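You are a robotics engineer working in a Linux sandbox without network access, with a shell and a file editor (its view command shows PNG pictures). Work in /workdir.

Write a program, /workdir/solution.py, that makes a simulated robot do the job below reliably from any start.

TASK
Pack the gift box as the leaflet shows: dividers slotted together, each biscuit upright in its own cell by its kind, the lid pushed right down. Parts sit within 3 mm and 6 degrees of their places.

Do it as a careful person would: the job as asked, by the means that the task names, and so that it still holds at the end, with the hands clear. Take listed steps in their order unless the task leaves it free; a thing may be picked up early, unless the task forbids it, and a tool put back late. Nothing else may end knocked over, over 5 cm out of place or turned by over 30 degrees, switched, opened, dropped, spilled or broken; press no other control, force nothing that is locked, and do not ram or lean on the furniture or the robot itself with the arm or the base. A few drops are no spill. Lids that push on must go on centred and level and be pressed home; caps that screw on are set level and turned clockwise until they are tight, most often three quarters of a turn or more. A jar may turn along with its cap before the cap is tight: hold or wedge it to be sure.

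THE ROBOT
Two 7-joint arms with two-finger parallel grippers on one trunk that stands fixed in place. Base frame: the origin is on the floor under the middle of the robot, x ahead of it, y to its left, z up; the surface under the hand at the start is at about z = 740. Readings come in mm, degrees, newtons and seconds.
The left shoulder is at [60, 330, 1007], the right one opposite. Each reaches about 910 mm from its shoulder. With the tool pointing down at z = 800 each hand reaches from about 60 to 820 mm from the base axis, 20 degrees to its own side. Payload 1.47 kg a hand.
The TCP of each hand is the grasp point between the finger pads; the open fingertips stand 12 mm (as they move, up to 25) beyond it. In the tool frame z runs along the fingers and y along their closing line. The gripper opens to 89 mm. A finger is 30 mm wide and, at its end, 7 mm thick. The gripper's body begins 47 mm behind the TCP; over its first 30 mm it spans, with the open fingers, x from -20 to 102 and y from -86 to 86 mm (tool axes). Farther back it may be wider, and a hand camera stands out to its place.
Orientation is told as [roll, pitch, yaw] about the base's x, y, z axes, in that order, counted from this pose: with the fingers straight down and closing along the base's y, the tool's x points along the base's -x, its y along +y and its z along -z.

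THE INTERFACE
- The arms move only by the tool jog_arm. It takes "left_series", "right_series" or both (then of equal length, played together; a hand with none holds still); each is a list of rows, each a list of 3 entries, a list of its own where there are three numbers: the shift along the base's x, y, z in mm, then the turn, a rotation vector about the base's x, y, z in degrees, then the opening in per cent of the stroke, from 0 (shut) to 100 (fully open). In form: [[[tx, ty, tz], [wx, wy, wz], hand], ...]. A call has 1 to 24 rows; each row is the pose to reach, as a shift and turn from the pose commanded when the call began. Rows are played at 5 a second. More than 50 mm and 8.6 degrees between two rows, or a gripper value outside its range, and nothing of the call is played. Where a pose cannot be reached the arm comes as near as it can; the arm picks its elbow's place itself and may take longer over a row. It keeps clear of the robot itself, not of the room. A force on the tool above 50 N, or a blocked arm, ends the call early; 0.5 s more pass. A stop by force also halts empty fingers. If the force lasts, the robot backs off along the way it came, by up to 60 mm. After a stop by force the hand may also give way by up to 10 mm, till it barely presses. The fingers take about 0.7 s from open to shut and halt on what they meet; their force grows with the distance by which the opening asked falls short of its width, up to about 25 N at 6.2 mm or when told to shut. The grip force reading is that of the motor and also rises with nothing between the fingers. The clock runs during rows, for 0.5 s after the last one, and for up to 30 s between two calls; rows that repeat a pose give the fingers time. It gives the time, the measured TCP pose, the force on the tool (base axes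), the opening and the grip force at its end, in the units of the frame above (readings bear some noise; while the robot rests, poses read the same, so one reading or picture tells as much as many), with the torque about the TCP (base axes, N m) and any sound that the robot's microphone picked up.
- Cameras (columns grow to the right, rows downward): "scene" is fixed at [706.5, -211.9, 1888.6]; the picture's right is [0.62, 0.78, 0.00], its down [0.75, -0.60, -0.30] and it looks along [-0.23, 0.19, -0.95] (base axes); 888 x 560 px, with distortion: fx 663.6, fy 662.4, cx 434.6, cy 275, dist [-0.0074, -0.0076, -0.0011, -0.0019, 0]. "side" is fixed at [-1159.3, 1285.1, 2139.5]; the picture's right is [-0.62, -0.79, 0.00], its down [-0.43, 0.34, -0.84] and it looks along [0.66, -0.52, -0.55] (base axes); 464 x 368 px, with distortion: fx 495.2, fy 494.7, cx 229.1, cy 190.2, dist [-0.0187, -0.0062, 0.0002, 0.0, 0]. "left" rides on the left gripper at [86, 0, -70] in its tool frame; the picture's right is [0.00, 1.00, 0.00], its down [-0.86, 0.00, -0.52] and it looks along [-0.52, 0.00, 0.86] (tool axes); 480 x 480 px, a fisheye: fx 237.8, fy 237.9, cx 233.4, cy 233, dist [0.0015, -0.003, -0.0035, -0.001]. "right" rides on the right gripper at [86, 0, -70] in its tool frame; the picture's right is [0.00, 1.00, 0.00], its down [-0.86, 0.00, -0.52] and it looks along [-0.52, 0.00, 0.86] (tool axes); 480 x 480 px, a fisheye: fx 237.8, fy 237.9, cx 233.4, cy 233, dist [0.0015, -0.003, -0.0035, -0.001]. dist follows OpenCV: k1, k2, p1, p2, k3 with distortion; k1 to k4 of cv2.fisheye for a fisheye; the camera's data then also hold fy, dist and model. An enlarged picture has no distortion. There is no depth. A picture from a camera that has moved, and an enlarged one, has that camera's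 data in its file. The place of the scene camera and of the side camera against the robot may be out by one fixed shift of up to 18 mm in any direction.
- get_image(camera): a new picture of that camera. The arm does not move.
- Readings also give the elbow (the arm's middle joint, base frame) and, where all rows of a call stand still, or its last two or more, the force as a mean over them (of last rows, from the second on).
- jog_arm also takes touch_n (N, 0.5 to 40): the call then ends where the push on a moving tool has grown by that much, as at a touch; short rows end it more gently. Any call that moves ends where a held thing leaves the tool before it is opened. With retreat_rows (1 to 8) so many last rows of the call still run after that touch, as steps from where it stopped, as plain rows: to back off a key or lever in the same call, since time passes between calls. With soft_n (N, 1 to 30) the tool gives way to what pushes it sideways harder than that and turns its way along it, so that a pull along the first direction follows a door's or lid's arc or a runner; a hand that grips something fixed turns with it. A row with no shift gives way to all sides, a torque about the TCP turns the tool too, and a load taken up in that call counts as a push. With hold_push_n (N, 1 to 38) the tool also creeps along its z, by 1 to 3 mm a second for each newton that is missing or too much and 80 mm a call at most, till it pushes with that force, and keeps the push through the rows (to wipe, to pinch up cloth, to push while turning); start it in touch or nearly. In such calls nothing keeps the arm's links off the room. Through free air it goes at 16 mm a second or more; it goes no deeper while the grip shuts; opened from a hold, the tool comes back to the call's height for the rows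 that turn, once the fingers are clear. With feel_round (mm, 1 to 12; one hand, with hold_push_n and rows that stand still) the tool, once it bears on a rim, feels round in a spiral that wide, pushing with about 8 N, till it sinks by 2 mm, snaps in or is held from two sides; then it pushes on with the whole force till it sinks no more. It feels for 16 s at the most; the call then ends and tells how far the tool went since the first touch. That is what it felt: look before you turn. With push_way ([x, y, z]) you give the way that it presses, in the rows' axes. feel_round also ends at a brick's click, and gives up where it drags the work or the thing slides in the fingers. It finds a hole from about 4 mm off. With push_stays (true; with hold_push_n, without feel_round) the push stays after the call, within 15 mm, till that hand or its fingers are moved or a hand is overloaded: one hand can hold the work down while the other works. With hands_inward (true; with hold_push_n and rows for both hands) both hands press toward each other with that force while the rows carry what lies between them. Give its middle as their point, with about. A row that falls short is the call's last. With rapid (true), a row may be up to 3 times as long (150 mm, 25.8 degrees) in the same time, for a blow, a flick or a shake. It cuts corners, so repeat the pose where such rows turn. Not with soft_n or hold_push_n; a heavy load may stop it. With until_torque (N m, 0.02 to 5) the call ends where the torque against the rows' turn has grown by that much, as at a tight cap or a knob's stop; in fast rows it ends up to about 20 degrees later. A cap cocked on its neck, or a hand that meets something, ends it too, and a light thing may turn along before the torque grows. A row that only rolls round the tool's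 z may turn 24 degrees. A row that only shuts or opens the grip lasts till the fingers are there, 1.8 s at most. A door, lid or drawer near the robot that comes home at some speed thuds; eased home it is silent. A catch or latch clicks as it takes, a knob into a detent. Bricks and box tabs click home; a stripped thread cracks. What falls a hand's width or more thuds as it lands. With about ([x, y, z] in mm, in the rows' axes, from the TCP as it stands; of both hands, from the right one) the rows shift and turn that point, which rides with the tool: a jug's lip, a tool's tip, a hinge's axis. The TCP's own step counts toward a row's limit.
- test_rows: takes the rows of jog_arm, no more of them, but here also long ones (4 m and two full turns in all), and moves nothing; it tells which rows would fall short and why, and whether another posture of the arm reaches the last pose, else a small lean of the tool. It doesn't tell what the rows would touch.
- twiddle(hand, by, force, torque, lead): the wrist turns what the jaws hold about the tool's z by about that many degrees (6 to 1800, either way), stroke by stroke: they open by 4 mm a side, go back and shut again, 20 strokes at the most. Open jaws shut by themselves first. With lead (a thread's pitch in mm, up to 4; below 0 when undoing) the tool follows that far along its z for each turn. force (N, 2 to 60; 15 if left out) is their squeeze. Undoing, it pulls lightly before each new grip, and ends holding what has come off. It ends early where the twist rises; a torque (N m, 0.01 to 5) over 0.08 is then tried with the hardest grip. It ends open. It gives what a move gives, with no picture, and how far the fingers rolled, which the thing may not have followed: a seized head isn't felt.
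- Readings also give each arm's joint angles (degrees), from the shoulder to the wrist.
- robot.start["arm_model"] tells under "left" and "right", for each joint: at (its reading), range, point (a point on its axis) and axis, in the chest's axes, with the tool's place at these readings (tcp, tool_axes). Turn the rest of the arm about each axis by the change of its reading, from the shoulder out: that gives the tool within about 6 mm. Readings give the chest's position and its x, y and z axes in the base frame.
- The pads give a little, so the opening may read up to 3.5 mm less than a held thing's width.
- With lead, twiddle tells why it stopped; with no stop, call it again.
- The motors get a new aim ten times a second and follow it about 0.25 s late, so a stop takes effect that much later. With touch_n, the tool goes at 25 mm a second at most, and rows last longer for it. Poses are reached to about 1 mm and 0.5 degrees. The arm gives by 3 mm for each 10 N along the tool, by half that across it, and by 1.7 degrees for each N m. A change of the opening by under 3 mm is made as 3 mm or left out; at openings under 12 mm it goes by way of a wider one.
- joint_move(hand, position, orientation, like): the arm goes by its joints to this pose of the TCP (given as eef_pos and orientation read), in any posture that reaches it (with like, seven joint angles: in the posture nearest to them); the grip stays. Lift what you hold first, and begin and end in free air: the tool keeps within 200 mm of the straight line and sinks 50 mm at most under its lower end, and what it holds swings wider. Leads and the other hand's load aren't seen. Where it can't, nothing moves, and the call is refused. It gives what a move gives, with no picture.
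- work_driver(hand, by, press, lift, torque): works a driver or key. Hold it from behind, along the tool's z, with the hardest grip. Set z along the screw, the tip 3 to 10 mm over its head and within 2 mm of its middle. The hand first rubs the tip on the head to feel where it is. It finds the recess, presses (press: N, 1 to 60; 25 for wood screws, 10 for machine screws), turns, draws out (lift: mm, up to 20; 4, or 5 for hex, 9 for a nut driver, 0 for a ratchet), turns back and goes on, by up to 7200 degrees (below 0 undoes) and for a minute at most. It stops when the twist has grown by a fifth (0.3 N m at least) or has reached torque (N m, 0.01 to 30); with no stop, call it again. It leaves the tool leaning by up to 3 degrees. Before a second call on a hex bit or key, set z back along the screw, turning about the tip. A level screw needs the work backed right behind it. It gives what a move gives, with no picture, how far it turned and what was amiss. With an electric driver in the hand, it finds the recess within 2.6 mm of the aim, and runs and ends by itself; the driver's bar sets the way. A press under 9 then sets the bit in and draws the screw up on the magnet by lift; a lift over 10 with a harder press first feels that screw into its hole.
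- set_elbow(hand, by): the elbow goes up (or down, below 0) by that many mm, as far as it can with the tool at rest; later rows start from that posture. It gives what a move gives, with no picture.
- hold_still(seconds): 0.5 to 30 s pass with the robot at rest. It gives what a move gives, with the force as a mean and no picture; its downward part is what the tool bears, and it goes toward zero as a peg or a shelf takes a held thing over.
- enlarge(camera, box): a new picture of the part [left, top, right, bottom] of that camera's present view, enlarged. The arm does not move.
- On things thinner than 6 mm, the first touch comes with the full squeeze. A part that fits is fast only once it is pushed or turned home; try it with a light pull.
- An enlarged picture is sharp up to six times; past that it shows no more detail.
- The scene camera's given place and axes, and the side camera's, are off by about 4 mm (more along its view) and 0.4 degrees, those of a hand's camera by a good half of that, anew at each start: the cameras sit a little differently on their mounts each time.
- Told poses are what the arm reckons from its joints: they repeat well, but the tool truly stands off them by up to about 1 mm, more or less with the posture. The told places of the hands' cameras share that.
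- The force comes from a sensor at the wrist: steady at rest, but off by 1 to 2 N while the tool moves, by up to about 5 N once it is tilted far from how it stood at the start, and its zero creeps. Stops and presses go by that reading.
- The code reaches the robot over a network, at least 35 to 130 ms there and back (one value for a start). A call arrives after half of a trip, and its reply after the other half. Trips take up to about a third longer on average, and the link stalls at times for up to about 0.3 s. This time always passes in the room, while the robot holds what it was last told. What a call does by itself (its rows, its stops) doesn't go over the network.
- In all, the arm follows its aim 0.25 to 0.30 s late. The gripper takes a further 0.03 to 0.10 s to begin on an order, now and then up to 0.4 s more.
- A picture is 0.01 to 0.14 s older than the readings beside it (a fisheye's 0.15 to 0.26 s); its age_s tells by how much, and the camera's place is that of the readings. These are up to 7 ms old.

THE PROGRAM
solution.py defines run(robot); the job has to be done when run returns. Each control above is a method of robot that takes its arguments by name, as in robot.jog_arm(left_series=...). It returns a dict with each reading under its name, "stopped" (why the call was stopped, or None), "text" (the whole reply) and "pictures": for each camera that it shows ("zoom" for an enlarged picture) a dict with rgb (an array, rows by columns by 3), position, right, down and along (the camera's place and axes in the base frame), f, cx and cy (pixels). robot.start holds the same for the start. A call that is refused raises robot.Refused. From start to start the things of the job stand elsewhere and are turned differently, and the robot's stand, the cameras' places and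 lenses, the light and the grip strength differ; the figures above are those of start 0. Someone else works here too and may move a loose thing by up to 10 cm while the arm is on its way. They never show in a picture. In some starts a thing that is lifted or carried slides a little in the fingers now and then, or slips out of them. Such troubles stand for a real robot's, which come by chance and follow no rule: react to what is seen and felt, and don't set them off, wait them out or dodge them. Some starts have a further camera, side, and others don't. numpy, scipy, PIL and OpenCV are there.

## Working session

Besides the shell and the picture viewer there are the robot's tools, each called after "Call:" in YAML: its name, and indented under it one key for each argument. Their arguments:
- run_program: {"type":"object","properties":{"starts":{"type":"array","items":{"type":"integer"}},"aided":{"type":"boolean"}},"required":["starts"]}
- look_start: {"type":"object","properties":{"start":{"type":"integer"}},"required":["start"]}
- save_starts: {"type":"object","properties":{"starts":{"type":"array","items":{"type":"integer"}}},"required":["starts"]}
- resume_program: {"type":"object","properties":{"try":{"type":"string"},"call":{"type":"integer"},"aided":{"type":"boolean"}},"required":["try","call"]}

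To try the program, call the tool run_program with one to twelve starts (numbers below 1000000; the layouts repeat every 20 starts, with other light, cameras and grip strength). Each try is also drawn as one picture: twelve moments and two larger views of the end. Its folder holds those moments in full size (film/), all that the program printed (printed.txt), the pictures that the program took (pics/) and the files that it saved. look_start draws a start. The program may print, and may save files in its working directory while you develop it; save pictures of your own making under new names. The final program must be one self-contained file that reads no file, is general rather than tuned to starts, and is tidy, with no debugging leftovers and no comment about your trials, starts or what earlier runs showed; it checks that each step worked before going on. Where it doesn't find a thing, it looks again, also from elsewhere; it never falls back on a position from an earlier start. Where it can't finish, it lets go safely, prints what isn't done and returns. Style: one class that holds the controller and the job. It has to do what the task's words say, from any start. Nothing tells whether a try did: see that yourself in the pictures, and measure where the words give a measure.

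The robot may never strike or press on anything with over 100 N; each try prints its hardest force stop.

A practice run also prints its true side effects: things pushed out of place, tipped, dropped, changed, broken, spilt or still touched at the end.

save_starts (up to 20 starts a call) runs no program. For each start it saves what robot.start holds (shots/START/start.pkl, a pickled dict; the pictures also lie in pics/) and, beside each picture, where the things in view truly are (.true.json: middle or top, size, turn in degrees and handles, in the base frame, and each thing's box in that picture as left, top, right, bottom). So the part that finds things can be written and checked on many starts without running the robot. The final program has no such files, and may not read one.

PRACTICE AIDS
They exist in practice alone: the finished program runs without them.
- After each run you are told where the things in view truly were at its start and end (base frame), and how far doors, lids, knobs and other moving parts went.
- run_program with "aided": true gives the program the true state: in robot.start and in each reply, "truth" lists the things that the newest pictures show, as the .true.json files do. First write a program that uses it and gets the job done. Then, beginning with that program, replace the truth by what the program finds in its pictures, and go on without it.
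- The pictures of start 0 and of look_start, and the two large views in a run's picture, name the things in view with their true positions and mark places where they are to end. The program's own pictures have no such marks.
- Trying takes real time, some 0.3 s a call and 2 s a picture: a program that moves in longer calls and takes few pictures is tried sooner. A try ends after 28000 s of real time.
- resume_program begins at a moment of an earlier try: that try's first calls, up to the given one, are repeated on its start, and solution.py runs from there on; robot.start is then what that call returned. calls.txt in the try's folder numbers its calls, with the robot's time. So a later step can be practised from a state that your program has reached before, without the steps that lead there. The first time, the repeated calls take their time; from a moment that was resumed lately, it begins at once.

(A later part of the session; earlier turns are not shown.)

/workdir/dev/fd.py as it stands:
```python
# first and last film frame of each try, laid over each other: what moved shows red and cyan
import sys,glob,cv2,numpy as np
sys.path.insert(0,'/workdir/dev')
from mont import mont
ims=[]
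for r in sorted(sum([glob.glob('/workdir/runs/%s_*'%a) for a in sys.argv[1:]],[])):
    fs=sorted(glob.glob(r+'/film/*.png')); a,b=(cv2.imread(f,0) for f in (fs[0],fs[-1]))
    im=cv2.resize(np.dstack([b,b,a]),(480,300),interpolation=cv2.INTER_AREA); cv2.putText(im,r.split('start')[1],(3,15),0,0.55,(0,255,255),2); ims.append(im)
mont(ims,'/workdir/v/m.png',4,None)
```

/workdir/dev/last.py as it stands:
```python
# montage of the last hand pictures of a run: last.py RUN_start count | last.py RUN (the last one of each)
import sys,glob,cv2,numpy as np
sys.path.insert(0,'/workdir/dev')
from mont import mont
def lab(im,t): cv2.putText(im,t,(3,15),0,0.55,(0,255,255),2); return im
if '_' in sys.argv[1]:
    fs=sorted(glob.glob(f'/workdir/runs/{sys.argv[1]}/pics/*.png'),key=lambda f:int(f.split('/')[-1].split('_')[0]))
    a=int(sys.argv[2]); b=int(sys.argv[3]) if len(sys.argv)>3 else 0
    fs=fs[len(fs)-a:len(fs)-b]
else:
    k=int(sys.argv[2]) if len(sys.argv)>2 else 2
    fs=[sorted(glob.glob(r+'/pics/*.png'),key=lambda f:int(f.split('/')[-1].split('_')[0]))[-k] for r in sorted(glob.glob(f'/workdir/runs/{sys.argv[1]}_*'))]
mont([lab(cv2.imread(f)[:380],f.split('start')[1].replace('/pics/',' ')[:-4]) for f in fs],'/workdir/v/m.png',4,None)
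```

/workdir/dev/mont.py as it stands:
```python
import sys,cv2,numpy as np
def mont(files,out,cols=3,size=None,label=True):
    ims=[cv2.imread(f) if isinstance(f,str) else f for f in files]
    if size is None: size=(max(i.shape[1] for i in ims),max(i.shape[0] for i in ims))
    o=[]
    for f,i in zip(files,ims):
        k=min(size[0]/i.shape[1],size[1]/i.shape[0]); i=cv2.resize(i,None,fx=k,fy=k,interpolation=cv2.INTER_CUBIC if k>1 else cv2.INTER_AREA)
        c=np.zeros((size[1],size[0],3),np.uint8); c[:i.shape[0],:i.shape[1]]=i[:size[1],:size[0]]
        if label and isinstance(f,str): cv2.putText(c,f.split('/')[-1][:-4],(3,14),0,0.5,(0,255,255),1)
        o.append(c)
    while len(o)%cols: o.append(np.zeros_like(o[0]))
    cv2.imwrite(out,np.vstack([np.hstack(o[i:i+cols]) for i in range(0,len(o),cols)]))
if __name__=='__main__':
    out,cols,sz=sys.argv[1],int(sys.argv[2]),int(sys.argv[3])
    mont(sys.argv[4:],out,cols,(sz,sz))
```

Call:
run_program:
  starts: [331,332,333,334,335,336,337,338,339,340,346,348]

```text
start 331: the program ran to its end; ended at 784 s after 546 calls; force stops 0; side effects: none; picture: runs/040_start331/film.png
truly, at the start (base frame, mm): gift box middle [535.0, 14.0, 761.0], turned -95.0 degrees; long divider middle [286.0, -272.0, 762.0], turned -93.0 degrees; long divider middle [317.0, -273.0, 762.0], turned -93.0 degrees; short divider middle [348.0, -275.0, 762.0], turned -93.0 degrees; short divider middle [379.0, -277.0, 762.0], turned -93.0 degrees; short divider middle [410.0, -278.0, 762.0], turned -93.0 degrees; chocolate sandwich biscuit middle [310.0, 393.0, 766.0], turned -76.0 degrees; vanilla sandwich biscuit middle [351.0, 290.0, 766.0], turned 113.0 degrees; pistachio sandwich biscuit middle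 [326.0, 192.0, 766.0], turned 134.0 degrees; chocolate sandwich biscuit middle [437.0, 369.0, 766.0], turned -83.0 degrees; vanilla sandwich biscuit middle [427.0, 290.0, 766.0], turned -178.0 degrees; pistachio sandwich biscuit middle [427.0, 205.0, 766.0], turned -155.0 degrees; pistachio sandwich biscuit middle [503.0, 205.0, 766.0], turned -132.0 degrees; vanilla sandwich biscuit middle [503.0, 290.0, 766.0], turned -109.0 degrees; chocolate sandwich biscuit middle [503.0, 375.0, 766.0], turned -86.0 degrees; pistachio sandwich biscuit middle [596.0, 169.0, 766.0], turned 3.0 degrees
truly, at the end (base frame, mm): gift box middle [534.0, 13.0, 761.0], turned -95.0 degrees; long divider middle [560.0, 11.0, 756.0], turned -95.0 degrees; long divider middle [508.0, 16.0, 756.0], turned -95.0 degrees; short divider middle [530.0, -39.0, 756.0], turned -5.0 degrees; short divider middle [538.0, 66.0, 756.0], turned -5.0 degrees; short divider middle [534.0, 14.0, 756.0], turned -4.0 degrees; chocolate sandwich biscuit middle [579.0, -68.0, 760.0], turned -107.0 degrees; vanilla sandwich biscuit middle [583.0, -16.0, 760.0], turned 26.0 degrees; pistachio sandwich biscuit middle [532.0, -13.0, 760.0], turned 163.0 degrees; chocolate sandwich biscuit middle [489.0, 96.0, 760.0], turned -39.0 degrees; vanilla sandwich biscuit middle [527.0, -65.0, 760.0], turned 177.0 degrees; pistachio sandwich biscuit middle [588.0, 35.0, 760.0], turned -50.0 degrees; pistachio sandwich biscuit middle [480.0, -9.0, 760.0], turned 142.0 degrees; vanilla sandwich biscuit middle [541.0, 90.0, 760.0], turned -111.0 degrees; chocolate sandwich biscuit middle [592.0, 87.0, 760.0], turned -104.0 degrees; pistachio sandwich biscuit middle [536.0, 38.0, 760.0], turned 16.0 degrees

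start 332: the program ran to its end; ended at 850 s after 557 calls; force stops 0; side effects: none; picture: runs/040_start332/film.png
truly, at the start (base frame, mm): gift box middle [485.0, 6.0, 761.0], turned -7.0 degrees; long divider middle [290.0, -289.0, 762.0], turned -93.0 degrees; long divider middle [321.0, -290.0, 762.0], turned -93.0 degrees; short divider middle [352.0, -292.0, 762.0], turned -93.0 degrees; short divider middle [383.0, -294.0, 762.0], turned -93.0 degrees; short divider middle [414.0, -295.0, 762.0], turned -93.0 degrees; chocolate sandwich biscuit middle [281.0, 377.0, 761.0], turned 100.0 degrees; vanilla sandwich biscuit middle [348.0, 314.0, 766.0], turned 83.0 degrees; pistachio sandwich biscuit middle [337.0, 179.0, 766.0], turned -44.0 degrees; chocolate sandwich biscuit middle [421.0, 381.0, 766.0], turned 111.0 degrees; vanilla sandwich biscuit middle [427.0, 290.0, 766.0], turned -178.0 degrees; pistachio sandwich biscuit middle [430.0, 164.0, 766.0], turned -80.0 degrees; pistachio sandwich biscuit middle [503.0, 205.0, 766.0], turned -132.0 degrees; vanilla sandwich biscuit middle [503.0, 290.0, 766.0], turned -109.0 degrees; chocolate sandwich biscuit middle [503.0, 375.0, 766.0], turned -86.0 degrees; pistachio sandwich biscuit middle [579.0, 205.0, 766.0], turned -63.0 degrees
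truly, at the end (base frame, mm): gift box middle [486.0, 4.0, 761.0], turned -6.0 degrees; long divider middle [489.0, 30.0, 756.0], turned -6.0 degrees; long divider middle [483.0, -21.0, 756.0], turned -6.0 degrees; short divider middle [538.0, -2.0, 756.0], turned -97.0 degrees; short divider middle [435.0, 10.0, 756.0], turned -97.0 degrees; short divider middle [486.0, 4.0, 756.0], turned -97.0 degrees; chocolate sandwich biscuit middle [569.0, 48.0, 760.0], turned 73.0 degrees; vanilla sandwich biscuit middle [454.0, -44.0, 760.0], turned 74.0 degrees; pistachio sandwich biscuit middle [512.0, 1.0, 760.0], turned -22.0 degrees; chocolate sandwich biscuit middle [414.0, 64.0, 760.0], turned 99.0 degrees; vanilla sandwich biscuit middle [563.0, -5.0, 760.0], turned 100.0 degrees; pistachio sandwich biscuit middle [465.0, 59.0, 760.0], turned -67.0 degrees; pistachio sandwich biscuit middle [506.0, -50.0, 760.0], turned -100.0 degrees; vanilla sandwich biscuit middle [408.0, 14.0, 760.0], turned 158.0 degrees; chocolate sandwich biscuit middle [402.0, -38.0, 760.0], turned -137.0 degrees; pistachio sandwich biscuit middle [459.0, 8.0, 760.0], turned -58.0 degrees

start 333: the program ran to its end; ended at 766 s after 518 calls; force stops 0; side effects: none; picture: runs/040_start333/film.png
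truly, at the start (base frame, mm): gift box middle [423.0, 53.0, 761.0], turned 168.0 degrees; long divider middle [255.0, -260.0, 762.0], turned -91.0 degrees; long divider middle [286.0, -261.0, 762.0], turned -91.0 degrees; short divider middle [317.0, -261.0, 762.0], turned -91.0 degrees; short divider middle [348.0, -262.0, 762.0], turned -91.0 degrees; short divider middle [379.0, -263.0, 762.0], turned -91.0 degrees; chocolate sandwich biscuit middle [288.0, 407.0, 766.0], turned 89.0 degrees; vanilla sandwich biscuit middle [287.0, 322.0, 766.0], turned 112.0 degrees; pistachio sandwich biscuit middle [263.0, 230.0, 766.0], turned -109.0 degrees; chocolate sandwich biscuit middle [367.0, 427.0, 766.0], turned -129.0 degrees; vanilla sandwich biscuit middle [372.0, 359.0, 766.0], turned 15.0 degrees; pistachio sandwich biscuit middle [362.0, 236.0, 766.0], turned -156.0 degrees; pistachio sandwich biscuit middle [443.0, 224.0, 766.0], turned -49.0 degrees; vanilla sandwich biscuit middle [439.0, 321.0, 766.0], turned -110.0 degrees; chocolate sandwich biscuit middle [440.0, 406.0, 766.0], turned -87.0 degrees; pistachio sandwich biscuit middle [549.0, 213.0, 766.0], turned 91.0 degrees
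truly, at the end (base frame, mm): gift box middle [426.0, 53.0, 761.0], turned 168.0 degrees; long divider middle [431.0, 78.0, 756.0], turned -12.0 degrees; long divider middle [420.0, 27.0, 756.0], turned -12.0 degrees; short divider middle [476.0, 42.0, 756.0], turned -102.0 degrees; short divider middle [375.0, 64.0, 756.0], turned -102.0 degrees; short divider middle [426.0, 53.0, 756.0], turned -102.0 degrees; chocolate sandwich biscuit middle [512.0, 87.0, 760.0], turned 46.0 degrees; vanilla sandwich biscuit middle [461.0, 98.0, 760.0], turned 37.0 degrees; pistachio sandwich biscuit middle [450.0, 48.0, 760.0], turned -87.0 degrees; chocolate sandwich biscuit middle [490.0, -14.0, 760.0], turned -179.0 degrees; vanilla sandwich biscuit middle [389.0, 8.0, 760.0], turned -6.0 degrees; pistachio sandwich biscuit middle [399.0, 59.0, 760.0], turned -145.0 degrees; pistachio sandwich biscuit middle [439.0, -3.0, 760.0], turned -41.0 degrees; vanilla sandwich biscuit middle [349.0, 69.0, 760.0], turned -28.0 degrees; chocolate sandwich biscuit middle [337.0, 19.0, 760.0], turned -143.0 degrees; pistachio sandwich biscuit middle [410.0, 110.0, 760.0], turned 92.0 degrees

start 334: the program ran to its end; ended at 950 s after 627 calls; force stops 0; side effects: none; picture: runs/040_start334/film.png
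truly, at the start (base frame, mm): gift box middle [553.0, 107.0, 761.0], turned -86.0 degrees; long divider middle [344.0, -215.0, 762.0], turned -87.0 degrees; long divider middle [375.0, -213.0, 762.0], turned -87.0 degrees; short divider middle [406.0, -212.0, 762.0], turned -87.0 degrees; short divider middle [437.0, -210.0, 762.0], turned -87.0 degrees; short divider middle [468.0, -208.0, 762.0], turned -87.0 degrees; chocolate sandwich biscuit middle [377.0, 500.0, 766.0], turned -83.0 degrees; vanilla sandwich biscuit middle [356.0, 411.0, 766.0], turned -17.0 degrees; pistachio sandwich biscuit middle [374.0, 237.0, 762.0], turned 10.0 degrees; chocolate sandwich biscuit middle [446.0, 514.0, 766.0], turned 83.0 degrees; vanilla sandwich biscuit middle [451.0, 376.0, 766.0], turned 103.0 degrees; pistachio sandwich biscuit middle [466.0, 262.0, 766.0], turned -22.0 degrees; pistachio sandwich biscuit middle [537.0, 307.0, 766.0], turned -130.0 degrees; vanilla sandwich biscuit middle [535.0, 392.0, 766.0], turned -107.0 degrees; chocolate sandwich biscuit middle [533.0, 477.0, 766.0], turned -84.0 degrees; pistachio sandwich biscuit middle [640.0, 289.0, 766.0], turned 164.0 degrees
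truly, at the end (base frame, mm): gift box middle [555.0, 108.0, 761.0], turned -86.0 degrees; long divider middle [581.0, 110.0, 756.0], turned -86.0 degrees; long divider middle [529.0, 106.0, 756.0], turned -86.0 degrees; short divider middle [555.0, 108.0, 756.0], turned 4.0 degrees; short divider middle [558.0, 56.0, 756.0], turned 4.0 degrees; short divider middle [551.0, 159.0, 756.0], turned 4.0 degrees; chocolate sandwich biscuit middle [508.0, 28.0, 760.0], turned -136.0 degrees; vanilla sandwich biscuit middle [502.0, 132.0, 760.0], turned 50.0 degrees; pistachio sandwich biscuit middle [556.0, 82.0, 760.0], turned 76.0 degrees; chocolate sandwich biscuit middle [611.0, 34.0, 760.0], turned 57.0 degrees; vanilla sandwich biscuit middle [551.0, 186.0, 760.0], turned 97.0 degrees; pistachio sandwich biscuit middle [505.0, 80.0, 760.0], turned -103.0 degrees; pistachio sandwich biscuit middle [606.0, 137.0, 760.0], turned -42.0 degrees; vanilla sandwich biscuit middle [561.0, 30.0, 760.0], turned -134.0 degrees; chocolate sandwich biscuit middle [603.0, 190.0, 760.0], turned -97.0 degrees; pistachio sandwich biscuit middle [554.0, 133.0, 760.0], turned 170.0 degrees

start 335: the program ran to its end; ended at 878 s after 574 calls; force stops 0; side effects: none; picture: runs/040_start335/film.png
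truly, at the start (base frame, mm): gift box middle [537.0, -21.0, 761.0], turned -110.0 degrees; long divider middle [291.0, -335.0, 762.0], turned -85.0 degrees; long divider middle [321.0, -332.0, 762.0], turned -85.0 degrees; short divider middle [352.0, -329.0, 762.0], turned -85.0 degrees; short divider middle [383.0, -327.0, 762.0], turned -85.0 degrees; short divider middle [414.0, -324.0, 762.0], turned -85.0 degrees; chocolate sandwich biscuit middle [303.0, 401.0, 766.0], turned -111.0 degrees; vanilla sandwich biscuit middle [319.0, 255.0, 766.0], turned -26.0 degrees; pistachio sandwich biscuit middle [298.0, 137.0, 761.0], turned -19.0 degrees; chocolate sandwich biscuit middle [413.0, 373.0, 766.0], turned 157.0 degrees; vanilla sandwich biscuit middle [410.0, 288.0, 766.0], turned -180.0 degrees; pistachio sandwich biscuit middle [381.0, 164.0, 766.0], turned -50.0 degrees; pistachio sandwich biscuit middle [467.0, 195.0, 766.0], turned -113.0 degrees; vanilla sandwich biscuit middle [486.0, 286.0, 766.0], turned -111.0 degrees; chocolate sandwich biscuit middle [488.0, 485.0, 756.0], turned -165.0 degrees; pistachio sandwich biscuit middle [588.0, 179.0, 766.0], turned 40.0 degrees
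truly, at the end (base frame, mm): gift box middle [539.0, -22.0, 761.0], turned -110.0 degrees; long divider middle [563.0, -30.0, 756.0], turned -110.0 degrees; long divider middle [514.0, -12.0, 756.0], turned -110.0 degrees; short divider middle [521.0, -70.0, 756.0], turned -20.0 degrees; short divider middle [557.0, 27.0, 756.0], turned -20.0 degrees; short divider middle [538.0, -22.0, 756.0], turned -20.0 degrees; chocolate sandwich biscuit middle [464.0, -78.0, 760.0], turned -156.0 degrees; vanilla sandwich biscuit middle [579.0, -64.0, 760.0], turned 62.0 degrees; pistachio sandwich biscuit middle [529.0, -45.0, 760.0], turned 9.0 degrees; chocolate sandwich biscuit middle [516.0, 69.0, 760.0], turned 125.0 degrees; vanilla sandwich biscuit middle [511.0, -94.0, 760.0], turned 159.0 degrees; pistachio sandwich biscuit middle [596.0, -16.0, 760.0], turned 55.0 degrees; pistachio sandwich biscuit middle [480.0, -28.0, 760.0], turned -25.0 degrees; vanilla sandwich biscuit middle [565.0, 52.0, 760.0], turned -127.0 degrees; chocolate sandwich biscuit middle [561.0, -113.0, 760.0], turned 31.0 degrees; pistachio sandwich biscuit middle [548.0, 4.0, 760.0], turned 24.0 degrees

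start 336: the program ran to its end; ended at 897 s after 573 calls; force stops 0; side effects: none; picture: runs/040_start336/film.png
truly, at the start (base frame, mm): gift box middle [538.0, 48.0, 761.0], turned 163.0 degrees; long divider middle [355.0, -240.0, 762.0], turned -90.0 degrees; long divider middle [386.0, -240.0, 762.0], turned -90.0 degrees; short divider middle [417.0, -240.0, 762.0], turned -90.0 degrees; short divider middle [448.0, -240.0, 762.0], turned -90.0 degrees; short divider middle [479.0, -240.0, 762.0], turned -90.0 degrees; chocolate sandwich biscuit middle [373.0, 479.0, 766.0], turned -87.0 degrees; vanilla sandwich biscuit middle [371.0, 303.0, 766.0], turned 156.0 degrees; pistachio sandwich biscuit middle [402.0, 213.0, 766.0], turned -119.0 degrees; chocolate sandwich biscuit middle [466.0, 445.0, 766.0], turned -31.0 degrees; vanilla sandwich biscuit middle [477.0, 340.0, 766.0], turned -178.0 degrees; pistachio sandwich biscuit middle [477.0, 255.0, 766.0], turned -155.0 degrees; pistachio sandwich biscuit middle [569.0, 222.0, 766.0], turned 124.0 degrees; vanilla sandwich biscuit middle [553.0, 340.0, 766.0], turned -109.0 degrees; chocolate sandwich biscuit middle [581.0, 460.0, 766.0], turned -32.0 degrees; pistachio sandwich biscuit middle [649.0, 219.0, 766.0], turned 99.0 degrees
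truly, at the end (base frame, mm): gift box middle [539.0, 46.0, 761.0], turned 163.0 degrees; long divider middle [547.0, 71.0, 756.0], turned -17.0 degrees; long divider middle [531.0, 22.0, 756.0], turned -17.0 degrees; short divider middle [589.0, 31.0, 756.0], turned -107.0 degrees; short divider middle [539.0, 47.0, 756.0], turned -107.0 degrees; short divider middle [490.0, 62.0, 756.0], turned -107.0 degrees; chocolate sandwich biscuit middle [480.0, 118.0, 760.0], turned -134.0 degrees; vanilla sandwich biscuit middle [615.0, 24.0, 760.0], turned -143.0 degrees; pistachio sandwich biscuit middle [529.0, 104.0, 760.0], turned -121.0 degrees; chocolate sandwich biscuit middle [449.0, 19.0, 760.0], turned -65.0 degrees; vanilla sandwich biscuit middle [465.0, 68.0, 760.0], turned -150.0 degrees; pistachio sandwich biscuit middle [548.0, -10.0, 760.0], turned -162.0 degrees; pistachio sandwich biscuit middle [513.0, 54.0, 760.0], turned 120.0 degrees; vanilla sandwich biscuit middle [499.0, 4.0, 760.0], turned -122.0 degrees; chocolate sandwich biscuit middle [598.0, -26.0, 760.0], turned -36.0 degrees; pistachio sandwich biscuit middle [563.0, 38.0, 760.0], turned 146.0 degrees

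start 337: the program ran to its end; ended at 855 s after 574 calls; force stops 0; side effects: none; picture: runs/040_start337/film.png
truly, at the start (base frame, mm): gift box middle [485.0, -59.0, 761.0], turned -168.0 degrees; long divider middle [297.0, -358.0, 762.0], turned -85.0 degrees; long divider middle [328.0, -356.0, 762.0], turned -85.0 degrees; short divider middle [359.0, -353.0, 762.0], turned -85.0 degrees; short divider middle [390.0, -351.0, 762.0], turned -85.0 degrees; short divider middle [421.0, -348.0, 762.0], turned -85.0 degrees; chocolate sandwich biscuit middle [351.0, 320.0, 766.0], turned 89.0 degrees; vanilla sandwich biscuit middle [349.0, 235.0, 766.0], turned 112.0 degrees; pistachio sandwich biscuit middle [352.0, 83.0, 762.0], turned -14.0 degrees; chocolate sandwich biscuit middle [401.0, 386.0, 762.0], turned -107.0 degrees; vanilla sandwich biscuit middle [425.0, 233.0, 766.0], turned -179.0 degrees; pistachio sandwich biscuit middle [424.0, 148.0, 766.0], turned -156.0 degrees; pistachio sandwich biscuit middle [504.0, 109.0, 766.0], turned 44.0 degrees; vanilla sandwich biscuit middle [498.0, 277.0, 766.0], turned 22.0 degrees; chocolate sandwich biscuit middle [511.0, 363.0, 766.0], turned 102.0 degrees; pistachio sandwich biscuit middle [579.0, 105.0, 766.0], turned -36.0 degrees
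truly, at the end (base frame, mm): gift box middle [485.0, -60.0, 761.0], turned -168.0 degrees; long divider middle [491.0, -85.0, 756.0], turned -168.0 degrees; long divider middle [480.0, -34.0, 756.0], turned -168.0 degrees; short divider middle [435.0, -70.0, 756.0], turned -78.0 degrees; short divider middle [536.0, -49.0, 756.0], turned -78.0 degrees; short divider middle [486.0, -60.0, 756.0], turned -79.0 degrees; chocolate sandwich biscuit middle [398.0, -25.0, 760.0], turned 10.0 degrees; vanilla sandwich biscuit middle [499.0, -3.0, 760.0], turned 146.0 degrees; pistachio sandwich biscuit middle [460.0, -65.0, 760.0], turned -69.0 degrees; chocolate sandwich biscuit middle [419.0, -126.0, 760.0], turned 135.0 degrees; vanilla sandwich biscuit middle [408.0, -76.0, 760.0], turned 115.0 degrees; pistachio sandwich biscuit middle [450.0, -14.0, 760.0], turned -122.0 degrees; pistachio sandwich biscuit middle [521.0, -105.0, 760.0], turned 93.0 degrees; vanilla sandwich biscuit middle [560.0, -44.0, 760.0], turned -59.0 degrees; chocolate sandwich biscuit middle [551.0, 7.0, 760.0], turned 103.0 degrees; pistachio sandwich biscuit middle [510.0, -54.0, 760.0], turned -91.0 degrees

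start 338: the program ran to its end; ended at 839 s after 541 calls; force stops 0; side effects: none; picture: runs/040_start338/film.png
truly, at the start (base frame, mm): gift box middle [477.0, -34.0, 761.0], turned -92.0 degrees; long divider middle [347.0, -303.0, 762.0], turned -95.0 degrees; long divider middle [378.0, -306.0, 762.0], turned -95.0 degrees; short divider middle [408.0, -308.0, 762.0], turned -95.0 degrees; short divider middle [439.0, -311.0, 762.0], turned -95.0 degrees; short divider middle [470.0, -313.0, 762.0], turned -95.0 degrees; chocolate sandwich biscuit middle [379.0, 419.0, 766.0], turned 135.0 degrees; vanilla sandwich biscuit middle [386.0, 304.0, 766.0], turned 14.0 degrees; pistachio sandwich biscuit middle [366.0, 151.0, 766.0], turned 40.0 degrees; chocolate sandwich biscuit middle [455.0, 349.0, 766.0], turned 16.0 degrees; vanilla sandwich biscuit middle [464.0, 287.0, 766.0], turned -180.0 degrees; pistachio sandwich biscuit middle [461.0, 202.0, 766.0], turned -157.0 degrees; pistachio sandwich biscuit middle [537.0, 200.0, 766.0], turned -134.0 degrees; vanilla sandwich biscuit middle [540.0, 285.0, 766.0], turned -111.0 degrees; chocolate sandwich biscuit middle [527.0, 403.0, 766.0], turned 4.0 degrees; pistachio sandwich biscuit middle [613.0, 198.0, 766.0], turned -65.0 degrees
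truly, at the end (base frame, mm): gift box middle [479.0, -35.0, 761.0], turned -92.0 degrees; long divider middle [505.0, -35.0, 756.0], turned -92.0 degrees; long divider middle [453.0, -33.0, 756.0], turned -92.0 degrees; short divider middle [478.0, -35.0, 756.0], turned -2.0 degrees; short divider middle [480.0, 17.0, 756.0], turned -2.0 degrees; short divider middle [477.0, -86.0, 756.0], turned -2.0 degrees; chocolate sandwich biscuit middle [528.0, -114.0, 760.0], turned 103.0 degrees; vanilla sandwich biscuit middle [427.0, -7.0, 760.0], turned -75.0 degrees; pistachio sandwich biscuit middle [479.0, -8.0, 760.0], turned 70.0 degrees; chocolate sandwich biscuit middle [429.0, 45.0, 760.0], turned 14.0 degrees; vanilla sandwich biscuit middle [481.0, 43.0, 760.0], turned -138.0 degrees; pistachio sandwich biscuit middle [425.0, -59.0, 760.0], turned 152.0 degrees; pistachio sandwich biscuit middle [532.0, -10.0, 760.0], turned 173.0 degrees; vanilla sandwich biscuit middle [475.0, -112.0, 760.0], turned -110.0 degrees; chocolate sandwich biscuit middle [533.0, 42.0, 760.0], turned -3.0 degrees; pistachio sandwich biscuit middle [479.0, -61.0, 760.0], turned -55.0 degrees

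start 339: the program ran to its end; ended at 874 s after 585 calls; force stops 0; side effects: none; picture: runs/040_start339/film.png
truly, at the start (base frame, mm): gift box middle [506.0, 102.0, 761.0], turned -167.0 degrees; long divider middle [299.0, -240.0, 762.0], turned -89.0 degrees; long divider middle [330.0, -239.0, 762.0], turned -89.0 degrees; short divider middle [361.0, -239.0, 762.0], turned -89.0 degrees; short divider middle [392.0, -238.0, 762.0], turned -89.0 degrees; short divider middle [423.0, -238.0, 762.0], turned -89.0 degrees; chocolate sandwich biscuit middle [318.0, 482.0, 766.0], turned 58.0 degrees; vanilla sandwich biscuit middle [351.0, 390.0, 766.0], turned 113.0 degrees; pistachio sandwich biscuit middle [347.0, 237.0, 762.0], turned 173.0 degrees; chocolate sandwich biscuit middle [418.0, 520.0, 766.0], turned 173.0 degrees; vanilla sandwich biscuit middle [427.0, 390.0, 766.0], turned -178.0 degrees; pistachio sandwich biscuit middle [415.0, 290.0, 766.0], turned -18.0 degrees; pistachio sandwich biscuit middle [503.0, 305.0, 766.0], turned -132.0 degrees; vanilla sandwich biscuit middle [503.0, 390.0, 766.0], turned -109.0 degrees; chocolate sandwich biscuit middle [503.0, 475.0, 766.0], turned -86.0 degrees; pistachio sandwich biscuit middle [595.0, 289.0, 766.0], turned 69.0 degrees
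truly, at the end (base frame, mm): gift box middle [508.0, 102.0, 761.0], turned -167.0 degrees; long divider middle [514.0, 78.0, 756.0], turned 13.0 degrees; long divider middle [503.0, 128.0, 756.0], turned 13.0 degrees; short divider middle [458.0, 91.0, 756.0], turned -77.0 degrees; short divider middle [559.0, 115.0, 756.0], turned -77.0 degrees; short divider middle [509.0, 103.0, 756.0], turned -77.0 degrees; chocolate sandwich biscuit middle [420.0, 135.0, 760.0], turned 23.0 degrees; vanilla sandwich biscuit middle [522.0, 159.0, 760.0], turned 105.0 degrees; pistachio sandwich biscuit middle [482.0, 96.0, 760.0], turned -133.0 degrees; chocolate sandwich biscuit middle [596.0, 69.0, 760.0], turned 150.0 degrees; vanilla sandwich biscuit middle [432.0, 85.0, 760.0], turned 89.0 degrees; pistachio sandwich biscuit middle [545.0, 57.0, 760.0], turned -1.0 degrees; pistachio sandwich biscuit middle [471.0, 148.0, 760.0], turned -123.0 degrees; vanilla sandwich biscuit middle [584.0, 120.0, 760.0], turned 178.0 degrees; chocolate sandwich biscuit middle [573.0, 170.0, 760.0], turned -89.0 degrees; pistachio sandwich biscuit middle [534.0, 109.0, 760.0], turned 54.0 degrees

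start 340: the program ran to its end; ended at 823 s after 545 calls; force stops 0; side effects: none; picture: runs/040_start340/film.png
truly, at the start (base frame, mm): gift box middle [531.0, 58.0, 761.0], turned 41.0 degrees; long divider middle [297.0, -252.0, 762.0], turned -90.0 degrees; long divider middle [328.0, -252.0, 762.0], turned -90.0 degrees; short divider middle [359.0, -252.0, 762.0], turned -90.0 degrees; short divider middle [390.0, -252.0, 762.0], turned -90.0 degrees; short divider middle [421.0, -252.0, 762.0], turned -90.0 degrees; chocolate sandwich biscuit middle [336.0, 472.0, 766.0], turned -41.0 degrees; vanilla sandwich biscuit middle [351.0, 364.0, 766.0], turned 112.0 degrees; pistachio sandwich biscuit middle [349.0, 279.0, 766.0], turned 135.0 degrees; chocolate sandwich biscuit middle [429.0, 447.0, 766.0], turned 158.0 degrees; vanilla sandwich biscuit middle [427.0, 362.0, 766.0], turned -179.0 degrees; pistachio sandwich biscuit middle [424.0, 245.0, 766.0], turned 53.0 degrees; pistachio sandwich biscuit middle [515.0, 246.0, 766.0], turned 170.0 degrees; vanilla sandwich biscuit middle [503.0, 360.0, 766.0], turned -110.0 degrees; chocolate sandwich biscuit middle [505.0, 445.0, 766.0], turned -87.0 degrees; pistachio sandwich biscuit middle [593.0, 270.0, 766.0], turned -37.0 degrees
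truly, at the end (base frame, mm): gift box middle [533.0, 56.0, 761.0], turned 41.0 degrees; long divider middle [550.0, 37.0, 756.0], turned -139.0 degrees; long divider middle [516.0, 75.0, 756.0], turned -139.0 degrees; short divider middle [494.0, 22.0, 756.0], turned -49.0 degrees; short divider middle [572.0, 91.0, 756.0], turned -48.0 degrees; short divider middle [533.0, 57.0, 756.0], turned -48.0 degrees; chocolate sandwich biscuit middle [510.0, -34.0, 760.0], turned -126.0 degrees; vanilla sandwich biscuit middle [518.0, 114.0, 760.0], turned 146.0 degrees; pistachio sandwich biscuit middle [514.0, 40.0, 760.0], turned 93.0 degrees; chocolate sandwich biscuit middle [441.0, 45.0, 760.0], turned 84.0 degrees; vanilla sandwich biscuit middle [474.0, 6.0, 760.0], turned 132.0 degrees; pistachio sandwich biscuit middle [587.0, 34.0, 760.0], turned 103.0 degrees; pistachio sandwich biscuit middle [480.0, 79.0, 760.0], turned -139.0 degrees; vanilla sandwich biscuit middle [591.0, 108.0, 760.0], turned -154.0 degrees; chocolate sandwich biscuit middle [556.0, 147.0, 760.0], turned -166.0 degrees; pistachio sandwich biscuit middle [553.0, 74.0, 760.0], turned -89.0 degrees

start 346: the program ran to its end; ended at 1019 s after 612 calls; force stops 0; side effects: none; picture: runs/040_start346/film.png
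truly, at the start (base frame, mm): gift box middle [503.0, 29.0, 761.0], turned -178.0 degrees; long divider middle [353.0, -212.0, 762.0], turned -92.0 degrees; long divider middle [384.0, -213.0, 762.0], turned -92.0 degrees; short divider middle [415.0, -214.0, 762.0], turned -92.0 degrees; short divider middle [446.0, -215.0, 762.0], turned -92.0 degrees; short divider middle [477.0, -216.0, 762.0], turned -92.0 degrees; chocolate sandwich biscuit middle [349.0, 418.0, 766.0], turned -82.0 degrees; vanilla sandwich biscuit middle [417.0, 322.0, 766.0], turned 85.0 degrees; pistachio sandwich biscuit middle [392.0, 140.0, 756.0], turned -139.0 degrees; chocolate sandwich biscuit middle [474.0, 406.0, 766.0], turned -76.0 degrees; vanilla sandwich biscuit middle [477.0, 340.0, 766.0], turned -178.0 degrees; pistachio sandwich biscuit middle [476.0, 239.0, 766.0], turned -117.0 degrees; pistachio sandwich biscuit middle [543.0, 232.0, 766.0], turned -99.0 degrees; vanilla sandwich biscuit middle [556.0, 314.0, 766.0], turned 48.0 degrees; chocolate sandwich biscuit middle [547.0, 451.0, 766.0], turned -173.0 degrees; pistachio sandwich biscuit middle [647.0, 138.0, 756.0], turned 68.0 degrees
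truly, at the end (base frame, mm): gift box middle [506.0, 28.0, 761.0], turned -177.0 degrees; long divider middle [509.0, 2.0, 756.0], turned 3.0 degrees; long divider middle [506.0, 54.0, 756.0], turned 3.0 degrees; short divider middle [455.0, 25.0, 756.0], turned -87.0 degrees; short divider middle [507.0, 28.0, 756.0], turned -87.0 degrees; short divider middle [560.0, 32.0, 756.0], turned -87.0 degrees; chocolate sandwich biscuit middle [587.0, -19.0, 760.0], turned -104.0 degrees; vanilla sandwich biscuit middle [585.0, 32.0, 760.0], turned 40.0 degrees; pistachio sandwich biscuit middle [531.0, 29.0, 760.0], turned 47.0 degrees; chocolate sandwich biscuit middle [582.0, 84.0, 760.0], turned -81.0 degrees; vanilla sandwich biscuit middle [427.0, 24.0, 760.0], turned 96.0 degrees; pistachio sandwich biscuit middle [477.0, 79.0, 760.0], turned -53.0 degrees; pistachio sandwich biscuit middle [535.0, -22.0, 760.0], turned -86.0 degrees; vanilla sandwich biscuit middle [529.0, 82.0, 760.0], turned 98.0 degrees; chocolate sandwich biscuit middle [425.0, 75.0, 760.0], turned 88.0 degrees; pistachio sandwich biscuit middle [480.0, 27.0, 760.0], turned 157.0 degrees

start 348: the program ran to its end; ended at 933 s after 548 calls; force stops 0; side effects: none; picture: runs/040_start348/film.png
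truly, at the start (base frame, mm): gift box middle [430.0, 90.0, 761.0], turned -91.0 degrees; long divider middle [245.0, -223.0, 762.0], turned -92.0 degrees; long divider middle [276.0, -224.0, 762.0], turned -92.0 degrees; short divider middle [307.0, -225.0, 762.0], turned -92.0 degrees; short divider middle [338.0, -226.0, 762.0], turned -92.0 degrees; short divider middle [369.0, -228.0, 762.0], turned -92.0 degrees; chocolate sandwich biscuit middle [291.0, 512.0, 766.0], turned 67.0 degrees; vanilla sandwich biscuit middle [300.0, 404.0, 766.0], turned -25.0 degrees; pistachio sandwich biscuit middle [279.0, 272.0, 766.0], turned 162.0 degrees; chocolate sandwich biscuit middle [373.0, 507.0, 766.0], turned 82.0 degrees; vanilla sandwich biscuit middle [377.0, 390.0, 766.0], turned -178.0 degrees; pistachio sandwich biscuit middle [378.0, 254.0, 766.0], turned 64.0 degrees; pistachio sandwich biscuit middle [446.0, 289.0, 766.0], turned 1.0 degrees; vanilla sandwich biscuit middle [453.0, 390.0, 766.0], turned -109.0 degrees; chocolate sandwich biscuit middle [467.0, 508.0, 766.0], turned -149.0 degrees; pistachio sandwich biscuit middle [529.0, 305.0, 766.0], turned -63.0 degrees
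truly, at the end (base frame, mm): gift box middle [431.0, 90.0, 761.0], turned -91.0 degrees; long divider middle [457.0, 89.0, 756.0], turned -91.0 degrees; long divider middle [405.0, 90.0, 756.0], turned -91.0 degrees; short divider middle [430.0, 38.0, 756.0], turned -1.0 degrees; short divider middle [432.0, 141.0, 756.0], turned -1.0 degrees; short divider middle [430.0, 90.0, 756.0], turned -1.0 degrees; chocolate sandwich biscuit middle [482.0, 11.0, 760.0], turned 11.0 degrees; vanilla sandwich biscuit middle [380.0, 116.0, 760.0], turned -146.0 degrees; pistachio sandwich biscuit middle [430.0, 64.0, 760.0], turned -179.0 degrees; chocolate sandwich biscuit middle [380.0, 169.0, 760.0], turned 46.0 degrees; vanilla sandwich biscuit middle [428.0, 12.0, 760.0], turned 167.0 degrees; pistachio sandwich biscuit middle [432.0, 116.0, 760.0], turned 76.0 degrees; pistachio sandwich biscuit middle [378.0, 65.0, 760.0], turned -77.0 degrees; vanilla sandwich biscuit middle [433.0, 167.0, 760.0], turned -121.0 degrees; chocolate sandwich biscuit middle [378.0, 13.0, 760.0], turned 135.0 degrees; pistachio sandwich biscuit middle [484.0, 114.0, 760.0], turned -156.0 degrees
```

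```bash
cd /workdir; cat dev/judge.py; cat runs/040_*/printed.txt | head; python3 dev/judge.py <<'E'
331 534 13 -95 560 11 508 16 530 -39 538 66 534 14 579 -68 583 -16 532 -13 489 96 527 -65 588 35 480 -9 541 90 592 87 536 38
332 486 4 -6.5 489 30 483 -21 538 -2 435 10 486 4 569 48 454 -44 512 1 414 64 563 -5 465 59 506 -50 408 14 402 -38 459 8
333 426 53 168 431 78 420 27 476 42 375 64 426 53 512 87 461 98 450 48 490 -14 389 8 399 59 439 -3 349 69 337 19 410 110
334 555 108 -86 581 110 529 106 555 108 558 56 551 159 508 28 502 132 556 82 611 34 551 186 505 80 606 137 561 30 603 190 554 133
335 539 -22 -110 563 -30 514 -12 521 -70 557 27 538 -22 464 -78 579 -64 529 -45 516 69 511 -94 596 -16 480 -28 565 52 561 -113 548 4
336 539 46 163 547 71 531 22 589 31 539 47 490 62 480 118 615 24 529 104 449 19 465 68 548 -10 513 54 499 4 598 -26 563 38
337 485 -60 -168 491 -85 480 -34 435 -70 536 -49 486 -60 398 -25 499 -3 460 -65 419 -126 408 -76 450 -14 521 -105 560 -44 551 7 510 -54
338 479 -35 -92 505 -35 453 -33 478 -35 480 17 477 -86 528 -114 427 -7 479 -8 429 45 481 43 425 -59 532 -10 475 -112 533 42 479 -61
339 508 102 -167 514 78 503 128 458 91 559 115 509 103 420 135 522 159 482 96 596 69 432 85 545 57 471 148 584 120 573 170 534 109
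340 533 56 41 550 37 516 75 494 22 572 91 533 57 510 -34 518 114 514 40 441 45 474 6 587 34 480 79 591 108 556 147 553 74
346 506 28 -177 509 2 506 54 455 25 507 28 560 32 587 -19 585 32 531 29 582 84 427 24 477 79 535 -22 529 82 425 75 480 27
348 431 90 -91 457 89 405 90 430 38 432 141 430 90 482 11 380 116 430 64 380 169 428 12 432 116 378 65 433 167 378 13 484 114
E
python3 dev/last.py 040
```

```text
# offsets of the true end places from the leaflet's places, in the true box's frame
import sys, numpy as np
C={'c':[(78,52),(78,-52),(-78,52),(-78,-52)],'v':[(78,0),(-78,0),(26,52),(-26,-52)],'p':[(-26,52),(26,-52),(26,0),(-26,0)],'L':[(0,26),(0,-26)],'S':[(0,0),(52,0),(-52,0)]}
K='LLSSScvpcvppvcp'
for line in sys.stdin:
    w=line.split()
    if not w: continue
    n=np.array(w[1:],float); b,yaw,P=n[:2],n[2],n[3:].reshape(-1,2); out=[]
    for y in yaw+np.linspace(-.5,.5,11):
        a=np.radians(y); Q=(P-b)@np.array([[np.cos(a),-np.sin(a)],[np.sin(a),np.cos(a)]])
        out.append(np.array([min(np.hypot(*(q-c)) for c in C[k]) for q,k in zip(Q,K)]))
    e=min(out,key=lambda e:(e**2).sum())
    print(w[0],'dividers max %.1f'%e[:5].max(),'biscuits',' '.join('%.1f'%x for x in sorted(e[5:])[::-1][:3]),'n',len(e))
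331 dividers max 1.2 biscuits 1.4 1.1 1.1 n 15
332 dividers max 0.8 biscuits 1.6 1.3 1.2 n 15
333 dividers max 0.8 biscuits 1.8 1.7 1.7 n 15
334 dividers max 1.2 biscuits 1.3 1.3 1.2 n 15
335 dividers max 1.2 biscuits 1.8 1.7 1.6 n 15
336 dividers max 1.2 biscuits 1.5 1.5 1.2 n 15
337 dividers max 1.1 biscuits 1.4 1.2 1.1 n 15
338 dividers max 1.2 biscuits 1.8 1.3 1.3 n 15
339 dividers max 1.4 biscuits 1.3 1.2 0.7 n 15
340 dividers max 1.0 biscuits 1.8 1.7 1.5 n 15
346 dividers max 2.4 biscuits 1.2 1.2 1.1 n 15
348 dividers max 1.0 biscuits 1.4 1.2 1.0 n 15
```

View /workdir/v/m.png

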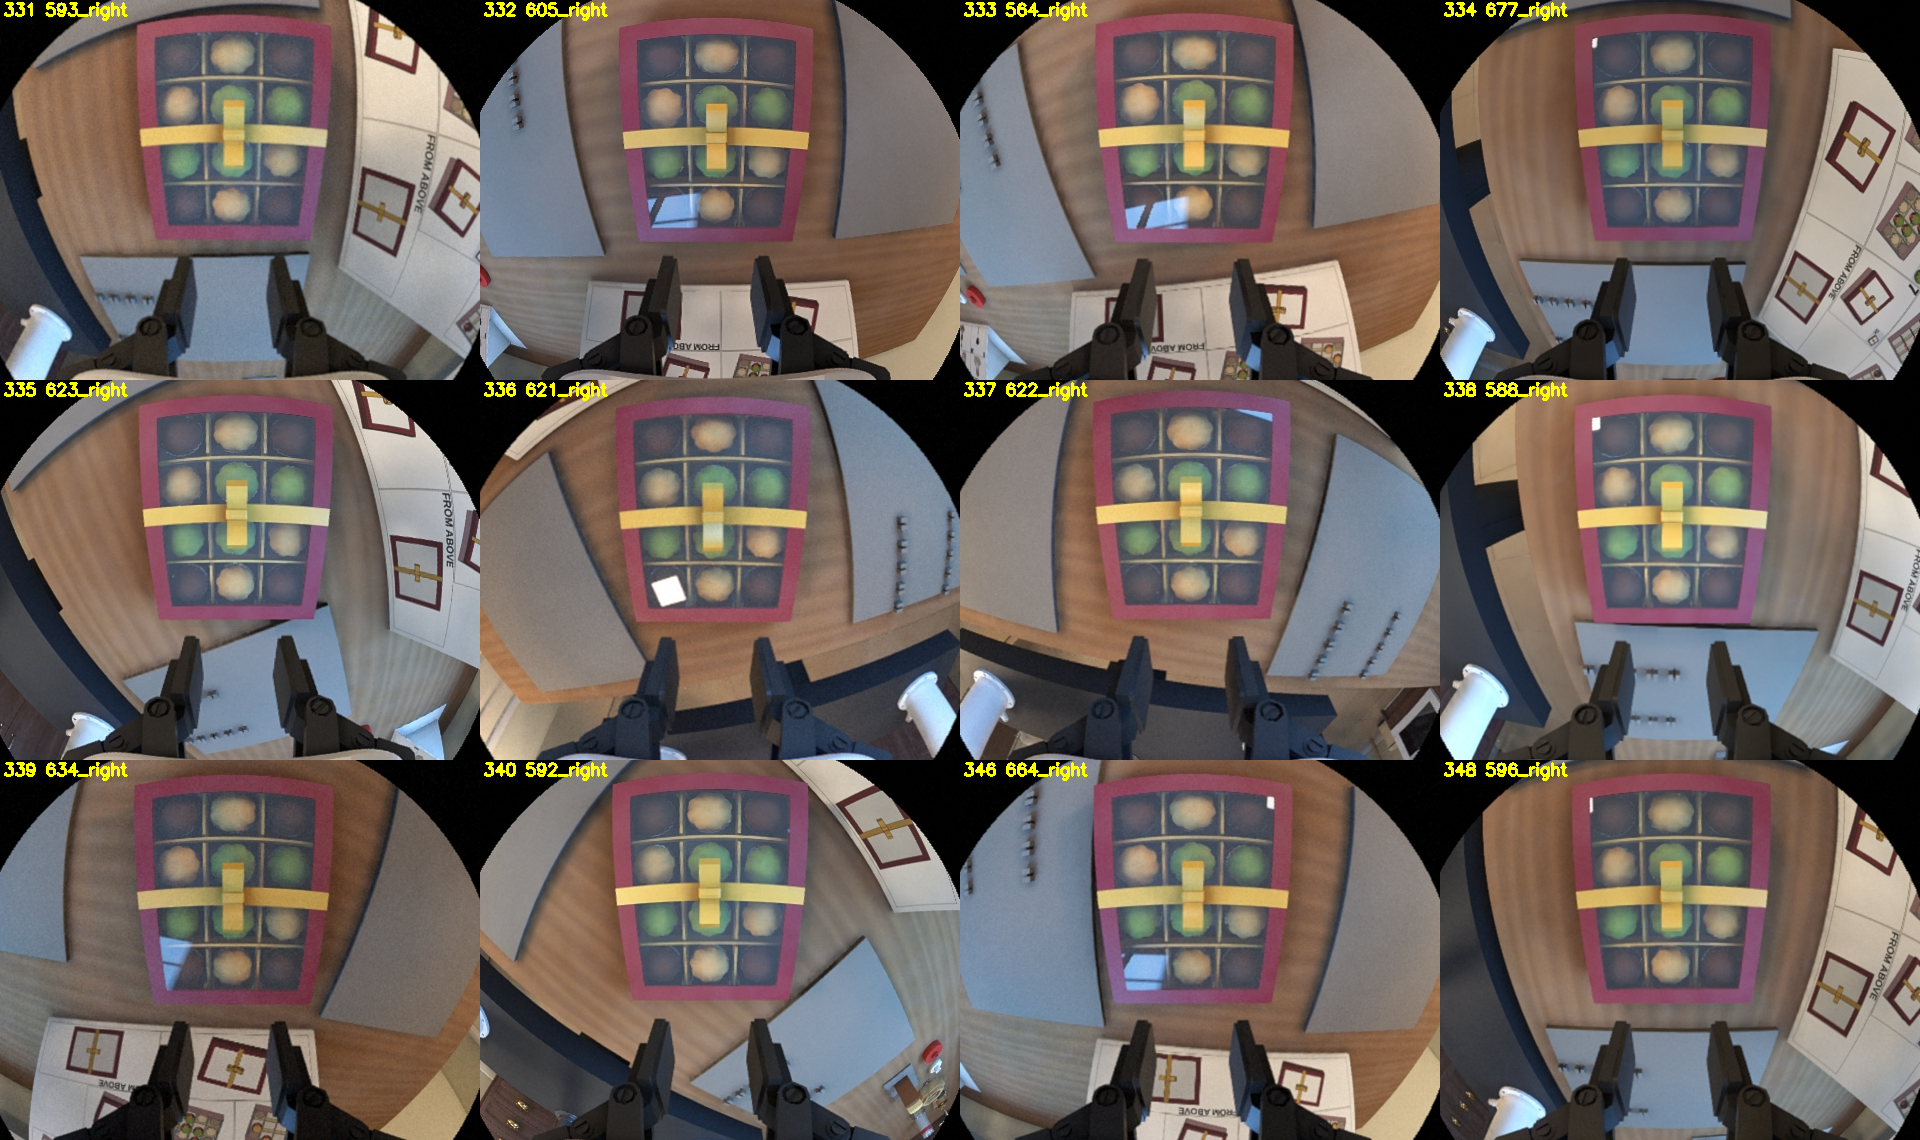

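```bash
cd /workdir; python3 dev/fd.py 040; ls runs/040_start346; ls runs/040_start346/film; grep -c . runs/040_*/calls.txt | head -3; grep -il "thud\|left the tool" runs/040_*/calls.txt
```

```text
calls.txt
film
film.png
pics
printed.txt
solution.py
00_0s.png
01_36s.png
02_79s.png
03_118s.png
04_169s.png
05_243s.png
06_340s.png
07_477s.png
08_656s.png
09_770s.png
10_906s.png
11_1019s.png
runs/040_start331/calls.txt:546
runs/040_start332/calls.txt:557
runs/040_start333/calls.txt:518
```

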